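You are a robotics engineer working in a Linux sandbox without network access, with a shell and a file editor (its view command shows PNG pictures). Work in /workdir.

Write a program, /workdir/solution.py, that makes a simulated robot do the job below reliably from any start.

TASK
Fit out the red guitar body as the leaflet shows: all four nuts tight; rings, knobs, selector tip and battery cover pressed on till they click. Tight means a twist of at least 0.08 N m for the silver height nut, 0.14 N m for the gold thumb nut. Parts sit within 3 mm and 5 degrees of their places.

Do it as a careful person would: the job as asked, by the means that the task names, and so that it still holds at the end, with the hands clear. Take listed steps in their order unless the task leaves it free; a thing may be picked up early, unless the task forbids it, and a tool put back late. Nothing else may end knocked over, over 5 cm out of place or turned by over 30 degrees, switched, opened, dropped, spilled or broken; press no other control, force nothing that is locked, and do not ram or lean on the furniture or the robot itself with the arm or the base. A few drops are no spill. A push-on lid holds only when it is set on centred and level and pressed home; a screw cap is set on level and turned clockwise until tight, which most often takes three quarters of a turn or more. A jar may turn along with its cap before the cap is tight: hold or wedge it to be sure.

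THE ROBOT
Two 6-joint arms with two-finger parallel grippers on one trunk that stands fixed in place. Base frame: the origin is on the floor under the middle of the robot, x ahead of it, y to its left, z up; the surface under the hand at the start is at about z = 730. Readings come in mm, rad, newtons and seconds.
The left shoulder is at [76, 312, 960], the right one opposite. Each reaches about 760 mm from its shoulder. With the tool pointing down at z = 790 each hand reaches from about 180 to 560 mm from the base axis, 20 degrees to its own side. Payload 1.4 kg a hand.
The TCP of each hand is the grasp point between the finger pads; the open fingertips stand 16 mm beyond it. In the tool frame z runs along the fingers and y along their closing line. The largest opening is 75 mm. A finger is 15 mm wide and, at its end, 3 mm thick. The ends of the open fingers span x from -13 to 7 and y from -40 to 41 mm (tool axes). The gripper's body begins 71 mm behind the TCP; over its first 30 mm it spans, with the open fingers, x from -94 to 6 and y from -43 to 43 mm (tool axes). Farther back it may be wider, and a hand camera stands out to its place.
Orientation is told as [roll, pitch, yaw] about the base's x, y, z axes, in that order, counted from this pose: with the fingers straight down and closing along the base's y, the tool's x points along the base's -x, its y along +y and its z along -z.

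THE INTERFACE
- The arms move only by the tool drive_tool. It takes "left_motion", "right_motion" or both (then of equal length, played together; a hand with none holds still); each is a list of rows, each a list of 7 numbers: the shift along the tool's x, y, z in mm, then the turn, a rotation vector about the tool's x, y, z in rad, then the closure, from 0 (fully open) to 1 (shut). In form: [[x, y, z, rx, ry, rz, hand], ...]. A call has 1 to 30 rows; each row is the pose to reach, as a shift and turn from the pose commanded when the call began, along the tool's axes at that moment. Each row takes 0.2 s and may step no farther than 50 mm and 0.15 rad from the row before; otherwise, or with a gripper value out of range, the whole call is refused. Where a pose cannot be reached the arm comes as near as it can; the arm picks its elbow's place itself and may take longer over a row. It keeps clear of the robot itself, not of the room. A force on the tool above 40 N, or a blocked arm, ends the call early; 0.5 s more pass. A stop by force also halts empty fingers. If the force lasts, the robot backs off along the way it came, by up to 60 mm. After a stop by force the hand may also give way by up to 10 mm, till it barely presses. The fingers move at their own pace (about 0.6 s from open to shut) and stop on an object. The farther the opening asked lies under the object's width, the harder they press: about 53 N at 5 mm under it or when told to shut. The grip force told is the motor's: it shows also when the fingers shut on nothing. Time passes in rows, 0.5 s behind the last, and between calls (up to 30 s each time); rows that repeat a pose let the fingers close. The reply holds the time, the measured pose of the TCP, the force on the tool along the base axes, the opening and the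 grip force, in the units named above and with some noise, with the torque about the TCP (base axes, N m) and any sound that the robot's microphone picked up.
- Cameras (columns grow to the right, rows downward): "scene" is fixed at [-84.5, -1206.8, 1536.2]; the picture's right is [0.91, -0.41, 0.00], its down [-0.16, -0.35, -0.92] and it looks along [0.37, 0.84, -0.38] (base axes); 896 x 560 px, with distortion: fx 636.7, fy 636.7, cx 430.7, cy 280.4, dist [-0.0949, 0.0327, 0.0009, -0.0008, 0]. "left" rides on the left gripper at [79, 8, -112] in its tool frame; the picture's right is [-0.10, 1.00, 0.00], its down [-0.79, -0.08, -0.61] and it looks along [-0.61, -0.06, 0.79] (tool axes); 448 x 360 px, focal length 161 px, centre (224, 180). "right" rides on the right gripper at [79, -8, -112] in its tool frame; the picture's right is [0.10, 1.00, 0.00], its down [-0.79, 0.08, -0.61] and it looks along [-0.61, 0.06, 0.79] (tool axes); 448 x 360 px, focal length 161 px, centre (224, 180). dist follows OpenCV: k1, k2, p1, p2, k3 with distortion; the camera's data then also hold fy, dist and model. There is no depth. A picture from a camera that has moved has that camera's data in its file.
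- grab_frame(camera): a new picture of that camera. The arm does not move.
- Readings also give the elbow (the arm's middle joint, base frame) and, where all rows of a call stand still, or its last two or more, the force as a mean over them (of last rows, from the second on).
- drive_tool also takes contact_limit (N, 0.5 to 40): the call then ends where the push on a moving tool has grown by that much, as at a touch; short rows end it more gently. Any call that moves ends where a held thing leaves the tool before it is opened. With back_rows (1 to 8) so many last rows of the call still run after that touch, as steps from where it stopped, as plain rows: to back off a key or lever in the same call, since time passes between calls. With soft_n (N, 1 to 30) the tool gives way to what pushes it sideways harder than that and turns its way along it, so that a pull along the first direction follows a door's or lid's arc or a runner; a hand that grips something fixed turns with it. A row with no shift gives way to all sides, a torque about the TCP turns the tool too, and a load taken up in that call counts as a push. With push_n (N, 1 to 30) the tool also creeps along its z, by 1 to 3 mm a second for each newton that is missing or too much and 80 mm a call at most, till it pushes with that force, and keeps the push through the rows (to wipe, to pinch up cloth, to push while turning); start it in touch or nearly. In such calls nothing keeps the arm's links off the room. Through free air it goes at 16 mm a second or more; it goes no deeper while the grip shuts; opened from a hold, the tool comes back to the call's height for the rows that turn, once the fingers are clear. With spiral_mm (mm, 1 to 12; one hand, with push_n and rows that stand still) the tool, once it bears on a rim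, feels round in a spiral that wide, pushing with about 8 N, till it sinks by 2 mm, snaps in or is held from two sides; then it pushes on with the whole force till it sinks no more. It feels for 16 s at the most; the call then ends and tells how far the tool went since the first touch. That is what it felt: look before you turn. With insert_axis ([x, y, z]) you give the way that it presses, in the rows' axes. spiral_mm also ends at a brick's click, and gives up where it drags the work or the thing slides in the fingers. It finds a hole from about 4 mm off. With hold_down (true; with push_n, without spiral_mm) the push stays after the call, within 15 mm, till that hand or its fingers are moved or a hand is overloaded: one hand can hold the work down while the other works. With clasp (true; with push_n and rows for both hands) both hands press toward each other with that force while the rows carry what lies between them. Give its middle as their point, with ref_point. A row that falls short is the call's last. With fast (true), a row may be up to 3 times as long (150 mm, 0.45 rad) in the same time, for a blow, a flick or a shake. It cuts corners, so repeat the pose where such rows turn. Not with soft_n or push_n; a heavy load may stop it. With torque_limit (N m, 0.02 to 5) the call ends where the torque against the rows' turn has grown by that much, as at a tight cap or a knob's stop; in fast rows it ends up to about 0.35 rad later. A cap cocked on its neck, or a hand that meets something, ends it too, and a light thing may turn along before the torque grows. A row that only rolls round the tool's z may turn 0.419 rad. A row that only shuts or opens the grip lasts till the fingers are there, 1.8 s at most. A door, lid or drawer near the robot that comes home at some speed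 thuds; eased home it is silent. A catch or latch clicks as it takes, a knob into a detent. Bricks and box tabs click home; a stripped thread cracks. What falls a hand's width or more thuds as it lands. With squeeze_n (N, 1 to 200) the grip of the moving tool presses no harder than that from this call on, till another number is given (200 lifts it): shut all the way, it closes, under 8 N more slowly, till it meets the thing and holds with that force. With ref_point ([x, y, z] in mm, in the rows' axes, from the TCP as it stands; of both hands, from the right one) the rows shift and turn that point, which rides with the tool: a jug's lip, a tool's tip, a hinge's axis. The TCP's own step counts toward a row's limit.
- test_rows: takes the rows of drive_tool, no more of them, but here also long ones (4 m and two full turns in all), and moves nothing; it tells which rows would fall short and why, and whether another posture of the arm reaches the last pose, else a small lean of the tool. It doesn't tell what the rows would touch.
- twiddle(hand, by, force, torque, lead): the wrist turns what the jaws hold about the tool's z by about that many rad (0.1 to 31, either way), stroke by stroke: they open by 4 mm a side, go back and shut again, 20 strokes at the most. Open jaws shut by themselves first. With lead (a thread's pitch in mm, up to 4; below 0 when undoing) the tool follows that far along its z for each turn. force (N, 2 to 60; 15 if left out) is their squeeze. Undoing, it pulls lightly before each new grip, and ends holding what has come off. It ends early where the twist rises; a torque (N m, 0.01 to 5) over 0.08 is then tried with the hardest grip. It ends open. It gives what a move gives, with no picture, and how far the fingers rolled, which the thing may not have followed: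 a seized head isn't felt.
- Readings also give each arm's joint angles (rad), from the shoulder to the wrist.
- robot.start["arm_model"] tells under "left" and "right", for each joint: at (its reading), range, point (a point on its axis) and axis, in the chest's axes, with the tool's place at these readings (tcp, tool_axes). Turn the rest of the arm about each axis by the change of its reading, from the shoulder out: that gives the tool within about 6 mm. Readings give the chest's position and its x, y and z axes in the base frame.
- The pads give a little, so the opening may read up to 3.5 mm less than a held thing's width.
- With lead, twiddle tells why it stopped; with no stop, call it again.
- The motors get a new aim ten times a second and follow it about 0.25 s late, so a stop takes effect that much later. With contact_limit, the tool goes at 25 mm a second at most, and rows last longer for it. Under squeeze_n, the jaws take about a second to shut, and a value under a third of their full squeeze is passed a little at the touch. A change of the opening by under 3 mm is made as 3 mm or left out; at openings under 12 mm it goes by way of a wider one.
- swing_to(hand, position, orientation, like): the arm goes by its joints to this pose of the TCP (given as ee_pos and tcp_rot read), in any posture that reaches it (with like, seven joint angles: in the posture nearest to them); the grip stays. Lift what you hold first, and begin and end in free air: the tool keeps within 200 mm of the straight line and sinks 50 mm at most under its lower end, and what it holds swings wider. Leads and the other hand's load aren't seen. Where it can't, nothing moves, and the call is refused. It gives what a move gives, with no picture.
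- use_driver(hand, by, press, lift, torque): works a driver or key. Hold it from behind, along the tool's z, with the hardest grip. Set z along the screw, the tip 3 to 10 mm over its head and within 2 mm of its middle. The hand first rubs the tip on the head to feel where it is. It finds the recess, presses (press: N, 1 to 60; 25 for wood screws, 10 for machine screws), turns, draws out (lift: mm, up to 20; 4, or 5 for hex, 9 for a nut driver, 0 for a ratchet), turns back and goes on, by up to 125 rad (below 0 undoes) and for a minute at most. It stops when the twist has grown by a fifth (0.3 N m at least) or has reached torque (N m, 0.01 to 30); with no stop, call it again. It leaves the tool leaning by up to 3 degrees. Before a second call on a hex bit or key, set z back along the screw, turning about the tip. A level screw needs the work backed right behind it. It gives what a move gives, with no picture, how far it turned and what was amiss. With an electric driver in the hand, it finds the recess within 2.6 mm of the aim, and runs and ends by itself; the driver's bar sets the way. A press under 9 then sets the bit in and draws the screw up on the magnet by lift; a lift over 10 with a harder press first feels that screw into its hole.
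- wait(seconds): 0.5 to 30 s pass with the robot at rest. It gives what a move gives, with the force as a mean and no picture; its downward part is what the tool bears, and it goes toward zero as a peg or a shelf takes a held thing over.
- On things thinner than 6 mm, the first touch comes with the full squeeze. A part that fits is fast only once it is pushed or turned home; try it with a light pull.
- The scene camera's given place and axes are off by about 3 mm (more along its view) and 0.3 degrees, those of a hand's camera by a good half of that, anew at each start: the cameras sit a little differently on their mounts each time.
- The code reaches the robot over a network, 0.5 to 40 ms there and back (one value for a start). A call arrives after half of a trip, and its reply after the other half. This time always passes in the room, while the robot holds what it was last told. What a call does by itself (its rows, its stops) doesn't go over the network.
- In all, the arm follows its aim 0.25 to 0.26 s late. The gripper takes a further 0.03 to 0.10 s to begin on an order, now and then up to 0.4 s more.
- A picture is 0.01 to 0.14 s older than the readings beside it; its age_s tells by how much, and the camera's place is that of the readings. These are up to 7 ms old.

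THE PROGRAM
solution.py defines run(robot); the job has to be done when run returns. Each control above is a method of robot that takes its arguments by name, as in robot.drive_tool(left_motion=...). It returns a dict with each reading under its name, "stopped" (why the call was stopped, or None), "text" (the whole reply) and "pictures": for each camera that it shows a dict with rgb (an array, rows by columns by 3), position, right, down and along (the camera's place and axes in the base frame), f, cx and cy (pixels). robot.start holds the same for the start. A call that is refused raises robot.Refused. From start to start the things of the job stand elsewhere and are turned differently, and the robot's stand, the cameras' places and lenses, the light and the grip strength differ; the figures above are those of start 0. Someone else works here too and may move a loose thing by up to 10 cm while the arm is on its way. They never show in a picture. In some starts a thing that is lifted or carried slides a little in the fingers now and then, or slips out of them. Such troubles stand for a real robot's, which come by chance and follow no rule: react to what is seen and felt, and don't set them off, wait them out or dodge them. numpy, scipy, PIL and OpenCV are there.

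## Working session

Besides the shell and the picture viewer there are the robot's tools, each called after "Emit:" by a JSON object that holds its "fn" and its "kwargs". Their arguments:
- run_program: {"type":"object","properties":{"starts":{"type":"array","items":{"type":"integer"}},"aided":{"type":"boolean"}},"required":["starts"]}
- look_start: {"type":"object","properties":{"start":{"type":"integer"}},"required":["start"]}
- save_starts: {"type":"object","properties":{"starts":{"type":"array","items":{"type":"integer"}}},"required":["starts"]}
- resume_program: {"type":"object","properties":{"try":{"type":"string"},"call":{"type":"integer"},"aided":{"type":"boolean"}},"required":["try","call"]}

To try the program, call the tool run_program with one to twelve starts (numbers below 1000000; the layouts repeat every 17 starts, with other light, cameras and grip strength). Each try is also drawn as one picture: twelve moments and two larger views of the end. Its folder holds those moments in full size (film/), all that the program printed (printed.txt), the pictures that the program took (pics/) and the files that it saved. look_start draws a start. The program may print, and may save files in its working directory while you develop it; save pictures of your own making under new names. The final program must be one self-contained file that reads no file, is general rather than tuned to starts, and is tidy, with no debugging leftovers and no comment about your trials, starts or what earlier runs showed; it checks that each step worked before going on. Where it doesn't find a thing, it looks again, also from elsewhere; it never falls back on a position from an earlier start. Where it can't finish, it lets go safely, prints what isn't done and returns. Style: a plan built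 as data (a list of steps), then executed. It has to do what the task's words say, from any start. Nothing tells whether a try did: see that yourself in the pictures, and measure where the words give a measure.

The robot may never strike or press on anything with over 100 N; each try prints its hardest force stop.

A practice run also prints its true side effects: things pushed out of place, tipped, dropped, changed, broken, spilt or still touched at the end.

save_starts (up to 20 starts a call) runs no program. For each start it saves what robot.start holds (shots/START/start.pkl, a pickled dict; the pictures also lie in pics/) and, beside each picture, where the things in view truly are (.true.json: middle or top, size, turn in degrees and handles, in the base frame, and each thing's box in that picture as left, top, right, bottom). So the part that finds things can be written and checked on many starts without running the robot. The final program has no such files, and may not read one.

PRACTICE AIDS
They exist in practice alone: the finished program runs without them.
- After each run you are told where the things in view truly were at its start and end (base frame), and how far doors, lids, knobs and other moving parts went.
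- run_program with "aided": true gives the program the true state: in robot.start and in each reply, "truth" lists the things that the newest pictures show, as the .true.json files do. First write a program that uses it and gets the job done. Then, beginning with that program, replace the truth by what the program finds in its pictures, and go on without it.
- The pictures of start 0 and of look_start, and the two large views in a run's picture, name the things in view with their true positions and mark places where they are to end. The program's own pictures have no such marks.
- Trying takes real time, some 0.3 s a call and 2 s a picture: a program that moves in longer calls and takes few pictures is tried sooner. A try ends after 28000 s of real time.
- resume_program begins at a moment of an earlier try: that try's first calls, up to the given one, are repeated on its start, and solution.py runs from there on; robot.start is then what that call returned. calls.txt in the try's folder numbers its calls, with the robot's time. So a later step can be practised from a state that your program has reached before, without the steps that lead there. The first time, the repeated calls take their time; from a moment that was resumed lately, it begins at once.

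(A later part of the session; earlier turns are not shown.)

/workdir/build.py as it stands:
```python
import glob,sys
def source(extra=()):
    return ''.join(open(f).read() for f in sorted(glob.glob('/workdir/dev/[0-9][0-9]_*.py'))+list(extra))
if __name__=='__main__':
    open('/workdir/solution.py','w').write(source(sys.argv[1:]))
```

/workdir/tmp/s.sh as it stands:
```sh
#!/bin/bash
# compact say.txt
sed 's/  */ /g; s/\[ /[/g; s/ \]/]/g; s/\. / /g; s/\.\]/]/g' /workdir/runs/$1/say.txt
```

```bash
cd /workdir && for s in 86 101 111; do echo == $s; tmp/s.sh 028_start$s | awk '/^battery cover t/{n++} /^selector tip t/{n=0} n==1' | grep -vE "seen|plan" | sed 's/value.*moved/mv/' | cut -c1-110 | awk '/fitting/{f=1} f' | awk '/ load/{l=$0; next} {print $0 l; l=""}' | head -24; done
```

```text
== 86
 fitting at tilt 52 lift 0.0
 dab 0 aim [-4.5 0] top 4.0 landed [-3.8 2.7 0.8] now [-4.1 3.4 0.4] load 0.60 mv 0.2 
 dab 1 aim [0 0] top 0.4 landed [-0.7 0.6 0.4] now [-1.8 2 0] load 0.59 mv 0.2 
 dab 2 aim [0.2 -0.5] top 0.4 landed [-1.1 -0.5 -0.1] now [-3.8 -0.2 -0.5] load 0.58 mv 0.1 
 dab 3 aim [0.5 -0.2] top 0.4 landed [-3 0.8 -0.2] now [-3.8 0.2 0.2] load 0.60 mv 0.1 
 wider 0.29 0.38 [-4.4 4.5 -3]
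 dab 4 aim [0.5 -0.2] top 0.4 landed [-1.6 0.8 0.9] now [-6.1 4.2 0.5] load 0.58 mv 1.4 
 dab 5 aim [0.5 -0.2] top 0.5 landed [0.8 -0 0.8] now [-1.3 0.9 0.6] load 0.61 mv 0.7 
 dab 6 aim [0.2 -1] top 0.6 landed [-0.9 -0.9 0.4] now [-2.1 0.4 -0.2] load 0.57 mv 0.9 
 dab 7 aim [0.5 1] top 0.6 landed [-2.9 5 8.3] now [-5 5.2 0.4] load 0.58 mv 0.8 
 dab 8 aim [0.5 1] top 0.6 landed [0.1 0.3 0.5] now [-0.2 2 -0.1] load 0.61 mv 0.6 
 dab 9 aim [0.8 -1.2] top 0.6 landed [-2.4 2.1 3.1] now [-3.2 1.6 0.8] load 0.50 mv 0.4 
 dab 10 aim [0.8 -1.2] top 0.8 landed [-0.9 0.2 0.2] now [-1.5 0.9 -0] load 0.50 mv 0.4 
 dab 11 aim [0.8 -1.2] top 0.8 landed [-1.5 -0.2 2.2] now [-4.2 2.5 0.1] load 0.58 mv 0.2 
 dab 12 aim [0.8 -1.2] top 0.8 landed [-0.4 -0.2 0.2] now [-2.2 2 -0.6] load 0.48 mv 0.6 
 heard: snap | stops so far: 1 load 0.53 mv 0.5 
 dab 13 aim [0.8 -1.5] top 0.8 landed [-3 3.4 3.9] now [-5 4.9 4.8]
 heard: pop | stops so far: 1 load 0.54 mv 0.6 
 dab 14 aim [0.8 -1.5] top 2.8 landed [-0.8 -1.6 0.5] now [-1.8 -1.7 0.2]
 sink left 0.0 z 20.4 F [-9.9, -6.5, 3.5] w 30.8
== 101
 fitting at tilt 30 lift 0.0
 dab 0 aim [-4.5 0] top 4.0 landed [-4.7 -0.5 5.1] now [-5 1 4.8] load 0.60 mv 0.2 err [-0.2 -0 0.5] trueT 1
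 dab 1 aim [0 0] top 4.8 landed [-0 -0.4 2.4] now [0.1 0 2.6] load 0.67 mv 0.1 err [-0.4 -0.1 0.5] trueT 0
 dab 2 aim [0 0.8] top 4.8 landed [0.4 -0.1 2.7] now [0.9 0.9 2.6] load 0.62 mv 0.1 err [0 -0.5 -0.1] trueT 1
 dab 3 aim [-0.2 1.2] top 4.8 landed [0.4 -0.4 3] now [0.4 0.7 2.9] load 0.62 mv 0.1 err [-0.1 -0.3 0.1] trueT 1
 dab 4 aim [-0.2 1.2] top 4.8 landed [0.2 0.2 2.5] now [0 0.4 2.5] load 0.63 mv 0.1 err [-0.2 -1 0.2] trueT 1
 dab 5 aim [-0.5 1.5] top 4.8 landed [0.1 -0.3 2.9] now [-0.3 0 2.9] load 0.60 mv 0.1 err [-0.3 -0.3 0.8] trueT 1
 dab 6 aim [-0.5 1.5] top 4.8 landed [0 0.2 3.1] now [0.3 0.6 3.2] load 0.60 mv 0.0 err [0.1 -0.5 0.4] trueT 1
 dab 7 aim [-0.2 1.8] top 4.8 landed [-0.2 0.3 3] now [-0.2 0.6 3.2] load 0.60 mv 0.2 err [0.4 -0.9 0.5] trueT 1
 dab 8 aim [0 2] top 4.8 landed [0.4 0.2 2.6] now [-0 0.2 2.5] load 0.64 mv 0.1 err [-0.4 -0.8 -0.1] trueT 1
 dab 9 aim [0 2] top 4.8 landed [-0.9 1.8 4.3] now [0.3 0.9 3] load 0.66 mv 0.1 err [-0.5 -0.9 0.8] trueT 1
 dab 10 aim [-0.5 -1.8] top 4.8 landed [-0.3 -1.1 3.4] now [0.2 0.3 2.3] load 0.65 mv 0.1 err [-0.3 -1 0.1] trueT 1
 sink left 2.0 z 27.5 F [-7.5, -4.9, -1.1] w 30.8
 sink left 1.8 z 27.3 F [-7.5, -4.3, 3.1] w 30.8
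 sink left 2.0 z 27.5 F [-5.9, -4.5, 6.4] w 30.8
 sink left 2.4 z 27.9 F [-8.7, -5.5, 7.9] w 30.8
 press 12 z 27.9 F [-1.1, -0.8, 11.0] w 30.8
 heard: snap
 press 18 z 27.4 F [1.6, 0.8, 15.7] w 30.8
== 111
 fitting at tilt 7 lift 0.0
 dab 0 aim [0 -4.5] top 4.0 landed [-0.5 -4.6 3.9] now [-0.2 -4.6 3.8] load 0.66 mv 0.3 err [0.3 0.1 -0.4] trueT 1
 dab 1 aim [0 0] top 3.8 landed [0.1 -1.1 1.8] now [0.5 -0.6 1.6] load 0.69 mv 0.2 err [0.1 -1 0] trueT 0
 dab 2 aim [-0.2 0.2] top 3.8 landed [0.4 -0.6 1.9] now [0.8 -0.3 1.7] load 0.66 mv 0.1 err [0.9 -0 -0.3] trueT 1
 dab 3 aim [-0.8 0.5] top 3.8 landed [0.3 -0.4 1.9] now [0.4 0.2 1.8] load 0.67 mv 0.1 err [0.7 -0.3 -0.3] trueT 1
 dab 4 aim [-1 0.5] top 3.8 landed [0 -0.6 2.1] now [0.2 -0.4 2] load 0.66 mv 0.1 err [0.7 -0.7 -0.1] trueT 1
 dab 5 aim [-1.2 0.5] top 3.8 landed [-0.6 -0.3 2] now [0.2 -0.1 1.8] load 0.69 mv 0.1 err [1 -0.6 -0.4] trueT 1
 dab 6 aim [0.8 1] top 3.8 landed [1.2 -0.3 1.7] now [1.6 -0.3 1.5] load 0.66 mv 0.0 err [0.6 -0.8 0.3] trueT 1
 dab 7 aim [-1 1] top 3.8 landed [-0.9 0.2 1.8] now [-1.1 0.1 1.7] load 0.66 mv 0.1 err [0.8 -0.9 -1] trueT 1
 dab 8 aim [0.5 1.2] top 3.8 landed [0.9 -0.1 2] now [0.9 0.3 2.1] load 0.68 mv 0.0 err [0.9 -0.2 -0] trueT 1
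 dab 9 aim [0.2 1.5] top 3.8 landed [1.2 -0.5 1.7] now [1.8 -0.7 1.4] load 0.65 mv 0.1 err [0.8 -0.3 0.1] trueT 1
 dab 10 aim [0 1.5] top 3.8 landed [-0 -0.2 1.7] now [0.2 0.1 1.5] load 0.67 mv 0.1 err [0.6 -0.8 -0.1] trueT 1
 dab 11 aim [0.2 1.5] top 3.8 landed [0.7 -0.4 1.8] now [1.3 -0.2 1.7] load 0.67 mv 0.0 err [0.3 -1 -0.4] trueT 1
 dab 12 aim [0 1.5] top 3.8 landed [0.2 0.5 1.5] now [0.2 0.7 1.4] load 0.67 mv 0.1 err [1.2 -0.7 0.3] trueT 1
 dab 13 aim [-2.2 0] top 3.8 landed [-0.7 -0.9 1.5] now [-0 -0.6 1.4] load 0.65 mv 0.1 err [1.2 -0.8 -0.9] trueT 1
 dab 14 aim [-2.2 0.2] top 3.8 landed [-0.2 -0 1.7] now [0.9 -0.3 1.7] load 0.67 mv 0.1 err [0.8 -0.4 -0.1] trueT 1
 dab 15 aim [-2.2 0.2] top 3.8 landed [-0.8 0.1 1.8] now [0 0.1 1.4] load 0.69 mv 0.1 err [1.1 -0.3 -0.3] trueT 1
 dab 16 aim [-2.5 0.2] top 3.8 landed [-2 -0.2 4] now [-2.3 -0 4.2] load 0.63 mv 0.3 err [1.4 -0.2 -0.6] trueT 1
 dab 17 aim [1.8 1.2] top 4.2 landed [0.8 -0.2 1.7] now [1 -0.4 1.6] load 0.68 mv 0.3 err [0.8 -0.5 -0.1] trueT 1
 sink left 0.0 z 26.2 F [-10.6, 2.8, 3.1] w 10.9
 press 12 z 25.9 F [-2.9, 0.6, 12.0] w 10.9
 heard: snap
 press 18 z 25.1 F [4.5, -1.0, 16.8] w 10.9
```

```bash
cd /workdir && wc -l dev/*.py && cat b.sh r.sh
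```

```text
   243 dev/10_geom.py
   158 dev/20_shapes.py
   200 dev/25_kinds.py
   138 dev/30_fit.py
   189 dev/40_arm.py
   259 dev/45_hand.py
    74 dev/50_body.py
   216 dev/55_plan.py
   214 dev/60_see.py
   544 dev/70_act.py
    81 dev/80_job.py
   835 dev/95_weights.py
    28 dev/base0.py
    73 dev/base1.py
    25 dev/kin0.py
  3277 total
#!/bin/bash
cd /workdir && python3 build.py exp/rec.py exp/full.py ${1:+exp/$1.py} && python3 -c "exec(open('solution.py').read())"
#!/bin/bash
cd /workdir; export OMP_NUM_THREADS=1 OPENBLAS_NUM_THREADS=1 PYTHONPATH=/workdir:/workdir/tmp:$PYTHONPATH; exec python3 "$@"
```

```bash
cd /workdir && cat dev/70_act.py
```

```text
# ---------------------------------------------------------------- handling the parts

HOVER = 42.0  # how far over a grasp the hand takes its last look
NUT_TURNS = 6  # from the first thread to the stop
FREE_TWIST = 0.17  # about the most (N m) that the joints' friction adds to the twist that is read
SIDE_VIEWS = ((-30, 0, 230, 0.3, 0.9, 0), (-60, 0, 210, 0.1, 1.5, 0.3), (0, -30, 210, 0.6, 0.4, -0.3),
              (-40, 0, 200, 0, -0.5, 0.3), (-30, 0, 220, 0.4, -1.4, -0.1), (-60, -20, 190, 0.7, -0.3, 0.1))
SURVEY = ((0, -190), (220, -140), (430, -140), (430, 90), (240, 90), (60, 140))  # mirrored for the left hand


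class Bench:
    """The two hands, what is known of the parts, and the skills to handle them."""

    def __init__(self, robot):
        self.hands = [Hand(robot, side) for side in ("left", "right")]
        self.parts, self.busy, self.chart, self.bare = [], None, None, Ground([])
        self.body_marks = {name: (shape, np.eye(4)) for name, shape in {**POCKETS, "posts": POSTS}.items()}
        self.fixed_marks = [(BOARD_EDGE, np.eye(4)), *self.body_marks.values()]
        self.shift = np.eye(4)  # how far the body has moved between its pegs
        self.trying, self.failed = None, []  # tool poses
        self.doubts = []  # the kinds and places that a close look did not bear out

    @property
    def clicks(self):
        return sum(hand.clicks for hand in self.hands)

    def ground(self, part):
        """Everything but this part and what else it may have been taken for."""
        return Ground([other for other in self.parts if other is not part and (
            other.fitted or np.linalg.norm(other.place - part.place) > 0.6 * (other.kind.girth + part.kind.girth))], self.failed)

    def loosen(self, shift):
        for hand in self.hands:
            hand.geometry.loosen(shift)

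    def use(self, hand):
        """Get the other hand out of the way."""
        if self.busy not in (None, hand):
            self.busy.travel(PARKED, 0)
        self.busy = hand

    # Looking

    def screens(self):
        return FIXTURES + [(part.kind.shape, part.pose) for part in self.parts if part.fitted]

    def look(self, hand):
        """A picture that puts the hand into the frame of the board."""
        view = hand.look()
        learn_from(hand, view, self.fixed_marks, self.screens())
        return view

    def look_at_body(self, hand):
        """A picture that puts the hand into the frame of the body."""
        view = hand.look()
        found = learn_from(hand, view, list(self.body_marks.values()), self.screens(), self.shift, BODY_PLAY)
        if found is not None:
            self.shift = levelled(found, 0)
        return view

    def watch(self, hand, keep=None):
        """Look, and bring the list of the loose parts, but for one to keep, in line with what is seen."""
        view = self.look(hand)
        self.chart.add(view, self.screens())
        earlier, self.parts = self.parts, [part for part in self.parts if part.fitted or part is keep]
        for kind in KINDS:
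            taken = [part.place for part in self.parts if part.kind is kind]
            spare = min(2, sum(other is kind for other, _ in self.doubts))
            for spot in self.chart.spots(kind, taken, kind.count - len(taken) + spare):
                same = [part for part in earlier if part.kind is kind and part not in self.parts
                        and np.linalg.norm((part.place - spot)[:2]) < 14 + 0.3 * kind.radius]
                part = same[0] if same else Part(kind, resting(kind, np.eye(3), spot))
                distance = np.linalg.norm(view.eye - spot)
                if distance < min(0.75 * part.seen_at, 330) and view.shows(spot[None] + 7 * Z, 12)[0]:
                    part.pose, part.seen_at = locate(kind, [view], self.bare, spot, False)[1], distance
                self.parts.append(part)
        return view

    def face(self, hand, target, distance, *angles, floor=SAFE_Z):
        """Turn a hand's camera on a spot; False if the arm can't."""
        goal = hand.reachable_gaze(np.array(target, float), distance, *angles, floor=floor)
        if goal is not None:
            self.use(hand)
            hand.opening = FULL_OPENING
            hand.travel(goal, 4)
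        return goal is not None

    def watch_spot(self, hand, *how, **options):
        return self.watch(hand) if self.face(hand, *how, **options) else None

    def survey(self, hand, turn=0.0):
        for x, y in SURVEY:
            self.watch_spot(hand, (-hand.chain.mirror * x, y, BOARD_Z - BODY_Z), 240, 0.1, turn)

    def start_up(self):
        """Let each arm learn where it truly is over the body, and find the parts."""
        for hand in sorted(self.hands, key=lambda hand: hand.q[0]):
            hand.travel(PARKED, 0)
        for hand in self.hands:
            self.use(hand)
            hand.relax()
            hand.geometry.fit_mount([hand.robot.start["pictures"][hand.side]], FULL_OPENING)
            find_body(hand, self.fixed_marks)
            hand.ground, self.chart = self.bare, self.chart or Chart(self.bare, hand.geometry.body)
            for x, y, *how in SIDE_VIEWS:
                self.watch_spot(hand, (x, y, 0), *how)
            self.survey(hand)
        del self.fixed_marks[1:]
        self.loosen(0)

    def nearest_hand(self, place):
        return min(self.hands, key=lambda hand: np.linalg.norm(place - hand.shoulder) - 60 * (hand is self.busy))

    def find(self, kind, near=None):
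        """A loose part of this kind; if none is known, the bench is searched again from other sides."""
        def doubts(part):
            return sum(other is kind and np.linalg.norm(place - part.place) < 30 for other, place in self.doubts)

        for turn in (0.9, -0.9, 0.0, None):
            loose = [part for part in self.parts if part.kind is kind and not part.fitted and doubts(part) < 4]
            if loose:
                return min(loose, key=lambda part: doubts(part) + (0 if near is None else min(np.linalg.norm(part.place - near) / 60, 1.5)))
            if turn is not None:
                say(f"  searching for the {kind.name}")
                self.chart.weight *= 0.1
                self.doubts = []
                for hand in sorted(self.hands, key=lambda hand: hand is not self.busy):
                    self.watch_spot(hand, (-40, 0, 0), 220, 0.1, turn)
                    self.survey(hand, turn)
        raise Trouble(f"no {kind.name} was found")

    def examine(self, part, views, ground):
        """Find a loose part's pose in these views; False unless they all show it there."""
        kind = part.kind
        pose = locate(kind, views, ground, part.place)[1]
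        likeness = np.array([Likeness(kind, [view], pose[:3, 3]).of(pose) for view in views])
        edges = np.array([fit([view], kind.shape, pose, spread(0.5, 0.01), (2,)).score for view in views])
        shown = ((likeness > max(0.15, 0.3 * likeness.max())) | (edges > 0.5)).all()
        shown &= (likeness + 2 * np.maximum(edges - 0.6, 0)).max() > 0.15
        part.pose, part.seen_at = (pose, 0) if shown else (part.pose, 200)
        say(f"  seen {likeness.round(2).tolist()} {edges.round(2).tolist()} {pose[:3, 3]} T{np.degrees(angle(pose[:3, 2], Z)):.0f} {against_truth(self.busy, Part(kind, pose))}")
        return shown

    # Taking and setting down

    def sight(self, step, goal, near, move_cost):
        """Look at a loose part from aside and from over it; gives the part and the move that takes it."""
        kind, hand, blocked = step.kind, None, 0
        for turn in (0.8, -0.8, 0.0) * 3:
            part = self.find(kind, near)
            if hand is None or np.linalg.norm(part.place - near) > 60:
                hand = self.nearest_hand(part.place)
            near, move = part.place, None
            views = [self.watch_spot(hand, near, 175, 0.0, turn, floor=near[2] + 45)]
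            if views[0] is None:
                self.chart.forget(kind, near, kind.radius + 20)
                self.parts.remove(part)
            for _ in range(4):
                ground, planned = self.ground(part), part.pose
                if part not in self.parts:
                    break
                if not self.examine(part, views[-3:], ground):
                    if len(views) == 1 or not self.examine(part, views[-1:], ground):
                        self.doubts.append((kind, near))
                        break
                    del views[:-1]
                pose = kind.nearest(part.pose, planned)
                if move and apart(pose, planned, 25) < 2.5:
                    part.pose, move.tool = pose, pose @ inv(planned) @ move.tool
                    return part, move
                earlier, move = move, plan_move(self.hands, ground, part, step, goal, hand, move_cost)
                if move is None:
                    blocked += 1
                    if blocked % 2 == 0:
                        near = self.slide(part)
                    break
                if move.hand is not hand:
                    hand = move.hand
                    break
                if earlier and apart(earlier.tool, move.tool) < 20:
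                    return part, move
                hand.opening, self.trying = ground.opening(hand.geometry, move.tool, move.width), move.tool
                hand.travel(raised(move.tool, HOVER), 3)
                views.append(self.watch(hand, part))
        raise Trouble(f"no way was found to take the {kind.name}")

    def touch(self, hand, tool, look):
        """Set shut fingers on a thing."""
        self.use(hand)
        hand.opening, self.trying = 0.0, tool
        hand.travel(raised(tool, HOVER), 3)
        look(hand)
        hand.settle(raised(tool, 12), 1.5)
        hand.glide(tool)

    def slide(self, part):
        """Draw a part that can't be taken where it lies over the bench; gives where it should be then."""
        ground = self.ground(part)
        shift = plan_slide(self.hands, ground, part)
        if shift is None:
            raise Trouble(f"there is no room to take the {part.kind.name}")
        _, hand, tool = plan_touch(self.hands, ground, top_of(part), shift)
        say(f"  slide by {shift} {hand.side} tilt {np.degrees(angle(tool[:3, 2], -Z)):.0f}")
        self.touch(hand, tool, self.look)
        for share in np.linspace(0, 1, int(np.linalg.norm(shift) / 40) + 2):
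            miss = hand.glide(frame(share * shift) @ tool, 4 * (0.5 * unit(share * shift) - Z), shake=())
            say(f"    miss {miss[:3]} {reading(hand)}")
        hand.rise(HOVER)
        self.chart.forget(part.kind, part.place, part.kind.radius + 25)
        self.parts.remove(part)
        self.watch_spot(hand, part.place + shift, 230)
        return part.place + shift

    def pick(self, part, move):
        hand, self.trying = move.hand, move.tool
        hand.opening = self.ground(part).opening(hand.geometry, move.tool, move.width)
        miss = hand.come_down(move.tool, 20, 1.5)
        say(f"  {hand.side} tilt {np.degrees(angle(move.tool[:3, 2], -Z)):.0f} final {move.final} opening {hand.opening:.0f} miss {miss[:3]}")
        if np.linalg.norm(miss) > 4:
            raise Trouble(f"the fingers did not get round the {part.kind.name}")
        hand.grip(0, squeeze_n=200)
        say(f"  width {hand.width} of {move.width}")
        if not -3.6 < hand.width - move.width < 2.5 or hand.width < 1:
            raise Trouble(f"the {part.kind.name} did not lie between the fingers as planned")
        hand.load, hand.hold = part, inv(move.tool) @ part.pose
        hand.hold[::2, 3] = (inv(hand.pose) @ part.pose)[::2, 3]
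        hand.grasp = hand.hold
        self.chart.forget(part.kind, part.place, part.kind.radius + 25)
        hand.rise(35)
        self.trying = None
        self.refit_load(hand, self.look(hand))

    def refit_load(self, hand, view):
        """Bring the hold up to date with a picture; gives how far the load has moved in the fingers."""
        part, start, R = hand.load, view.tool @ hand.hold, view.tool[:3, :3]
        sight = unit(start[:3, 3] - view.eye)
        cov = in_axes(R, spread([1.2, 0.5, 1.2], [0.01, 0.02, 0.015]))
        cov[:3, :3] -= 0.9 * np.outer(cov[:3, :3] @ sight, cov[:3, :3] @ sight) / (sight @ cov[:3, :3] @ sight)
        result = fit([view], part.kind.shape, start, cov, (4, 3, 2), view.tool @ hand.grasp)
        likeness, steps = Likeness(part.kind, [view], start[:3, 3]), RANDOM.normal(size=(300, 2))
        slid = evolve(likeness, Rotation.from_rotvec(steps[:, :1] * 0.15 * R[:, 1]).as_matrix() @ start[:3, :3],
                      start[:3, 3] + steps[:, 1:] * 4 * Z, 1.5 * Z, 0.06 * R[:, 1], (1.2, 1.2, 0.5, 0.5, 0.5), along=True)
        other = fit([view], part.kind.shape, slid, cov, (2, 2))
        gain = likeness.of(other.pose) - likeness.of(result.pose)
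        if gain > 0.15 and other.score > result.score + 0.08:
            result, hand.grasp = other, inv(view.tool) @ other.pose
        moved = apart(start, result.pose, part.kind.radius)
        note(tag="load", twist=twist_to(hand.hold, inv(view.tool) @ result.pose), score=result.score, pose=result.pose, view=view.pose, kind=part.kind.name)
        if result.score > 0.3:
            hand.hold = inv(view.tool) @ result.pose
        part.pose = view.tool @ hand.hold
        say(f"    load {result.score:.2f} value {likeness.of(result.pose):.2f} gain {gain:.2f} moved {moved:.1f} {against_truth(hand, part)}")
        return moved

    def put(self, hand, target):
        """Set the load down on the bench, aslant if it has to be and will fall upright."""
        part = hand.load
        kind, ground = part.kind, self.ground(part)
        spot = np.r_[target[:2, 3], ground.height(target[:2, 3])]
        slants = np.linspace(-1, 1, 17) * kind.topple * (target[2, 2] > 0.9)
        turns = [target @ alike @ frame(R=rot(slant * hand.hold[1, :3])) for slant in slants for alike in kind.alike]
        tools = np.array([resting(kind, T[:3, :3], spot) for T in turns]) @ inv(hand.hold)
        cost, lift = pose_costs(hand, ground, tools, hand.width, 4, spare=0.02)
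        cost += 5 * np.abs(slants).repeat(len(kind.alike))
        if not np.isfinite(cost.min()):
            raise Trouble(f"the {kind.name} can't be set down in this hold")
        tool = raised(tools[cost.argmin()], lift[cost.argmin()])
        self.trying = tool
        hand.travel(raised(tool, 28), 1)
        hand.settle(raised(tool, 14), 2.5)
        miss = hand.glide(tool)
        say(f"  put at {spot} tilt {np.degrees(angle(tool[:3, 2], -Z)):.0f} slant {np.degrees(slants[cost.argmin() // len(kind.alike)]):.0f} lift {lift[cost.argmin()]:.1f} miss {miss[:3]}")
        if miss[2] > 6:
            hand.rise(HOVER)
            raise Trouble(f"something was in the way of setting the {kind.name} down")
        part.pose, part.seen_at, self.trying = resting(kind, target[:3, :3], spot), np.inf, None
        self.let_go(hand)
        self.chart.expect(part)
        hand.rise(HOVER)
        self.watch(hand)
        return spot

    def let_go(self, hand):
        part, hand.load = hand.load, None
        for opening in (hand.width + 5, self.ground(part).opening(hand.geometry, hand.pose, hand.width + 1)):
            hand.grip(opening)

    def fetch(self, step, goal):
        """Take a part in a hold in which it can be fitted, setting it down between holds if need be; gives the hand."""
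        near = None
        for moves in range(7):
            part, move = self.sight(step, goal, near, MOVE_COST * (1 + moves))
            self.pick(part, move)
            if move.final:
                return move.hand
            near = self.put(move.hand, move.target)
        raise Trouble(f"no good hold of the {step.kind.name} was found")

    def recover(self):
        """After a trouble, rise clear, and set a part that is still held down on the bench."""
        hand = self.busy
        hand.relax()
        self.loosen(1.5)
        if hand.load and hand.width < 1:
            say("  lost the load")
            self.parts.remove(hand.load)
            hand.load = None
        elif self.trying is not None:
            self.failed.append(self.trying)
        place, self.trying = hand.pose[:3, 3], None
        if hand.load is None and hand.opening == 0:
            hand.grip(hand.width + 2 * LEAST_ROOM, squeeze_n=200)
        with contextlib.suppress(Trouble):
            hand.rise(max(-hand.headroom(hand.pose), 5))
        if hand.load is None:
            self.watch_spot(hand, [*place[:2], BOARD_Z - BODY_Z], 230)
            return
        self.refit_load(hand, self.look(hand))
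        targets = self.ground(hand.load).rests(hand.load.kind, hand.geometry.body)
        for target in sorted(targets, key=lambda T: np.linalg.norm(T[:3, 3] - place) - 300 * T[2, 2]):
            with contextlib.suppress(Trouble):
                if hand.load:
                    self.put(hand, target)

    # Fitting

    def refit_base(self, hand, view, part):
        cov = spread([1.0, 1.0, 0.3], [0.003, 0.003, 0.02]) + hand.geometry.doubt(hand.q, hand.lag, part.place)
        result = fit([view], part.kind.shape, part.pose, cov, (3, 2, 2), screens=self.screens())
        note(tag="fit", score=result.score, pose=result.pose, view=view.pose, kind=part.kind.name)
        say(f"    base {result.score:.2f} {result.pose[:3, 3]}")
        return result.pose if result.score > 0.4 else part.pose

    def insert(self, hand, step, base):
        """Bring the load over its place and dab it on the rim, each time where the hole most likely is, till it sinks in."""
        part = hand.load
        tools = step.goal(base) @ part.kind.alike @ inv(hand.hold)
        cost, lift = pose_costs(hand, self.ground(part), tools, hand.width, step.drop + 1, spare=0.02)
        if not np.isfinite(cost.min()):
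            raise Trouble(f"the {part.kind.name} can't be brought to its place in this hold")
        tool, lift = tools[cost.argmin()], lift[cost.argmin()]
        goal, self.trying = tool @ hand.hold, tool
        say(f"  fitting at tilt {np.degrees(angle(tool[:3, 2], -Z)):.0f} lift {lift:.1f}")

        def aim():
            view = self.look_at_body(hand)
            moved = self.refit_load(hand, view)
            shift = self.refit_base(hand, view, base) @ inv(base.pose) if base else np.eye(4)
            return frame(apply(shift, goal[:3, 3]), levelled(shift, 0)[:3, :3] @ goal[:3, :3]) @ inv(hand.hold), moved

        top, enough, jams = step.entry, min(0.6 * step.entry, 5.0), 0
        hand.travel(raised(tool, top + 24), 3)
        hand.settle(raised(aim()[0], top + 11), 2)
        grid = np.stack(np.meshgrid(*[np.arange(-5, 5.1, 0.25)] * 2), -1)
        far = (grid ** 2).sum(-1) - 0.5 * (grid @ tool[:2, 0]) ** 2
        belief = fresh = np.exp(-far / (2 * 1.1 ** 2)) + 0.08 * np.exp(-far / (2 * 2.5 ** 2))
        for attempt in range(24):
            tool, moved = aim()
            belief = fresh if moved > 2.5 else belief
            feeling = attempt == 0 and step.entry < 6
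            offset = 4.5 * unit(tool[:2, 1]) if feeling else grid.reshape(-1, 2)[cv2.GaussianBlur(belief, (0, 0), 3).argmax()]
            landed, now = self.dab(hand, tool, offset, top, 1 if feeling else 4)
            say(f"  dab {attempt} aim {offset} top {top:.1f} landed {landed} now {now}")
            if now[2] < top - enough and np.linalg.norm(now[:2]) < 7 and not feeling:
                jams += 1
                if self.sink(hand, tool, lift) or jams > 1 and not step.clicks:
                    return
            else:
                belief = belief * (1 - 0.6 * np.exp(-(((grid - landed[:2]) ** 2).sum(-1) / 1.2 ** 2) ** 2))
                top = now[2] if feeling else max(top, min(now[2], top + 2))
            hand.glide(raised(hand.pose, tool[2, 3] + top + 9 - hand.pose[2, 3]), shake=())
            if jams > 3:
                break
        raise Trouble(f"the {part.kind.name} did not go in")

    def dab(self, hand, tool, offset, top, stirs):
        """Come down on one spot and stir; gives where the tool landed and where it got to, from its goal."""
        hand.settle(hand.over(frame(tool[:3, 3] + [*offset, top], tool[:3, :3]), 8), 1.0)
        hand.dip(hand.pose[2, 3] - tool[2, 3] - top + 5)
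        landed = now = twist_to(tool, hand.pose)[:3]
        for _ in range(stirs):
            if now[2] < top - 6:
                break
            hand.wiggle()
            before, now = now, twist_to(tool, hand.pose)[:3]
            if before[2] - now[2] < 0.7:
                break
        return landed, now

    def sink(self, hand, tool, lift):
        """Lower a load that has entered its hole, as far as the fingers can follow; False if it sticks."""
        goal = frame([*hand.pose[:2, 3], tool[2, 3] + lift], tool[:3, :3])
        left = hand.glide(raised(goal, -1.5))[2] - 1.5 if hand.pose[2, 3] > goal[2, 3] + 2 else 0
        for force in (2, 4, 6, 8):
            say(f"  sink left {left:.1f} {reading(hand)}")
            if left < 1.5:
                break
            hand.wiggle(force, 4)
            left = hand.pose[2, 3] - goal[2, 3]
        return left < 4

    def press_home(self, hand, point=None):
        """Press harder and harder till there is a click."""
        clicks = self.clicks
        for force in range(12, 49, 6):
            if hand.press(force, point) > 33 or self.clicks > clicks:
                break

    def place(self, step):
        """Fetch a part, put it in its place, press it on if it is to click, and let go; gives the part."""
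        base = next((part for part in self.parts if part.fitted and part.kind is step.on), None)
        hand = self.fetch(step, step.goal(base))
        self.doubts = []
        part, clicks = hand.load, self.clicks
        try:
            self.insert(hand, step, base)
            if step.clicks and self.clicks == clicks:
                self.press_home(hand)
        except Trouble:
            if not step.clicks or self.clicks == clicks:
                raise
        self.let_go(hand)
        part.pose, part.seat, part.fitted, self.trying = step.goal(base), frame(step.seat), True, None
        part.clicked = self.clicks > clicks
        hand.rise(HOVER)
        return part

    def inspect(self, part, home):
        """Where a part truly sits that should be at home, from one view or, in doubt, from more; None if it is not there."""
        hand, kind, views = self.busy, part.kind, []
        cov = spread([0.8, 0.8, 4], [0.05, 0.05, 0.02])
        for turn in (None, 1.2, -1.2):
            if turn is None or self.face(hand, home[:3, 3], 150, 0.2, turn):
                views.append(self.look_at_body(hand))
                fits = [fit(views, kind.shape, raised(home, high), cov, (3, 2, 2), home, self.screens())
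                        for high in (0, 3, 7, 12)]
                best = max(fits, key=lambda result: result.score - 0.015 * apart(result.pose, home, 20))
                note(tag="fit", score=best.score, pose=best.pose, view=views[-1].pose, kind=kind.name)
                say(f"  inspect {best.score:.2f} n {best.amount:.0f} like {Likeness(kind, views, home[:3, 3]).of(best.pose):.2f} off {twist_to(home, best.pose) * [1, 1, 1, 57, 57, 57]} {truth_only(hand, part)}")
                if best.score > 0.4 and sits(kind, best.pose, home):
                    break
        return best.pose if best.score > 0.4 or Likeness(kind, views, home[:3, 3]).of(best.pose) > 0 else None

    def poke(self, part, side, to_click):
        """Press on a part's top, toward this side, with shut fingers."""
        point = top_of(part, side)
        _, hand, tool = plan_touch(self.hands, self.ground(part), point)
        if hand is None:
            return
        say(f"  poke at {point} {hand.side} tilt {np.degrees(angle(tool[:3, 2], -Z)):.0f}")
        clicks = self.clicks
        self.touch(hand, tool, self.look_at_body)
        if to_click:
            self.press_home(hand, apply(inv(tool), point))
        else:
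            hand.wiggle(5, 2)
        say(f"    felt {hand.pose[2, 3] - tool[2, 3]:.1f}")
        part.clicked |= self.clicks > clicks
        hand.rise(HOVER)
        hand.grip(40)

    def make_sure(self, part, step):
        """See that a part sits in its place and has clicked if it should; if not, help it down, or give it up as loose."""
        home = part.pose
        for side in (0 * X, X, -X, None):
            pose = home if part.clicked or part.turned else self.inspect(part, home)
            if pose is not None and sits(part.kind, pose, home) and (part.clicked or not step.clicks or side is None):
                if step.covers:
                    part.pose = levelled(pose, home[2, 3])
                    self.body_marks[step.covers] = (part.kind.shape, part.pose)
                return
            if pose is None or side is None:
                break
            uphill = unit(-pose[:3, 2] * [1, 1, 0] + 0.05 * side) * (pose[2, 2] < 0.997 or side.any())
            part.pose = pose
            try:
                self.poke(part, 0.6 * part.kind.radius * uphill, step.clicks)
            finally:
                part.pose = home
        self.parts.remove(part)
        raise Trouble(f"the {part.kind.name} did not come to sit in its place")

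    def tighten(self, nut, step):
        """Screw a nut down, stroke by stroke, till it resists with more than its twist in two grips running."""
        plan = plan_stroke(self.hands, self.ground(nut), nut)
        if plan is None:
            raise Trouble(f"no way was found to turn the {nut.kind.name}")
        hand, tool, arc = plan
        centre, width, whole = nut.seat[:3, 3], nut.kind.pinches[0].width, 2 * np.pi * NUT_TURNS
        self.use(hand)
        hand.opening, self.trying = width + 2 * NUT_ROOM, tool
        hand.travel(raised(tool, HOVER), 3)
        say(f"  strokes {hand.side} tilt {np.degrees(angle(tool[:3, 2], -Z)):.0f} turn {np.degrees(arc):.0f}")
        nut.turned, firm_grips = min(nut.turned, whole), 0
        for stroke in range(int(1.3 * whole / arc) + 4):
            if stroke % 3 == 0 or nut.turned > whole - 0.5:
                self.look_at_body(hand)
            high = step.thread * max(0, 1 - (nut.turned + arc / 2) / whole)
            start, nut.pose = raised(tool, high), raised(nut.seat, high)
            miss = hand.come_down(start, 13, 1.8)
            if np.linalg.norm(miss) > 5:
                raise Trouble(f"the fingers did not get round the {nut.kind.name}")
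            hand.grip(0, squeeze_n=200)
            say(f"    miss {miss} w {hand.width} {truth_only(hand, nut)}")
            if abs(hand.width - width + 1.3) > 2.6:
                raise Trouble(f"the {nut.kind.name} was not between the fingers")
            made, firm = self.stroke(hand, nut, start, arc, step.twist, firm_grips)
            firm_grips = firm_grips + 1 if firm else 0
            hand.grip(width + 2 * NUT_ROOM)
            end = about(centre, -made) @ raised(start, 18)
            hand.glide(end, shake=(), step=8)
            if firm_grips >= (2 if nut.turned > 0.97 * whole else 4):
                hand.rise(HOVER - 18)
                self.loosen(1.5)
                nut.pose, self.trying = nut.seat, None
                pose = None if nut.turned > 0.97 * whole else self.inspect(nut, nut.seat)
                if pose is None or pose[2, 3] < centre[2] + 2.5:
                    return
                raise Trouble(f"the {nut.kind.name} stuck before it was down")
            hand.circle(end, centre, made)
        raise Trouble(f"the {nut.kind.name} did not come tight")

    def stroke(self, hand, nut, start, arc, twist, wary):
        """Turn a gripped nut, in small steps near its stop; gives how far, and whether it resisted with the twist."""
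        centre, width, made = nut.seat[:3, 3], hand.width, 0.0
        limit = np.percentile(nut.twists + 5 * [FREE_TWIST], 85) + twist + 0.06
        while made < arc - 0.1 and abs(hand.width - width) < 2:
            free = 2 * np.pi * NUT_TURNS - 1.0 - nut.turned
            slipping = abs(hand.width - width) > 0.6
            piece = min(0.2 if wary or slipping else np.clip(free, 0.2, 1.4), arc - made)
            felt = hand.circle(about(centre, -made) @ start, centre, -piece, 2.0)
            made, nut.turned = made + piece, nut.turned + piece
            say(f"    turned {nut.turned / 2 / np.pi:.2f} twist {felt:.2f} of {limit:.2f} w {hand.width} off {twist_to(about(centre, -made) @ start, hand.pose) * [1, 1, 1, 57, 57, 57]}")
            if felt > limit:
                return made, True
            nut.twists += [felt] * (free > 1.4)
        return made, False


def sits(kind, pose, home):
    miss = twist_to(home, pose)
    return np.linalg.norm(miss[:3]) < 2.8 and np.linalg.norm(miss[3:]) < max(0.07, 2.2 / kind.radius)
```

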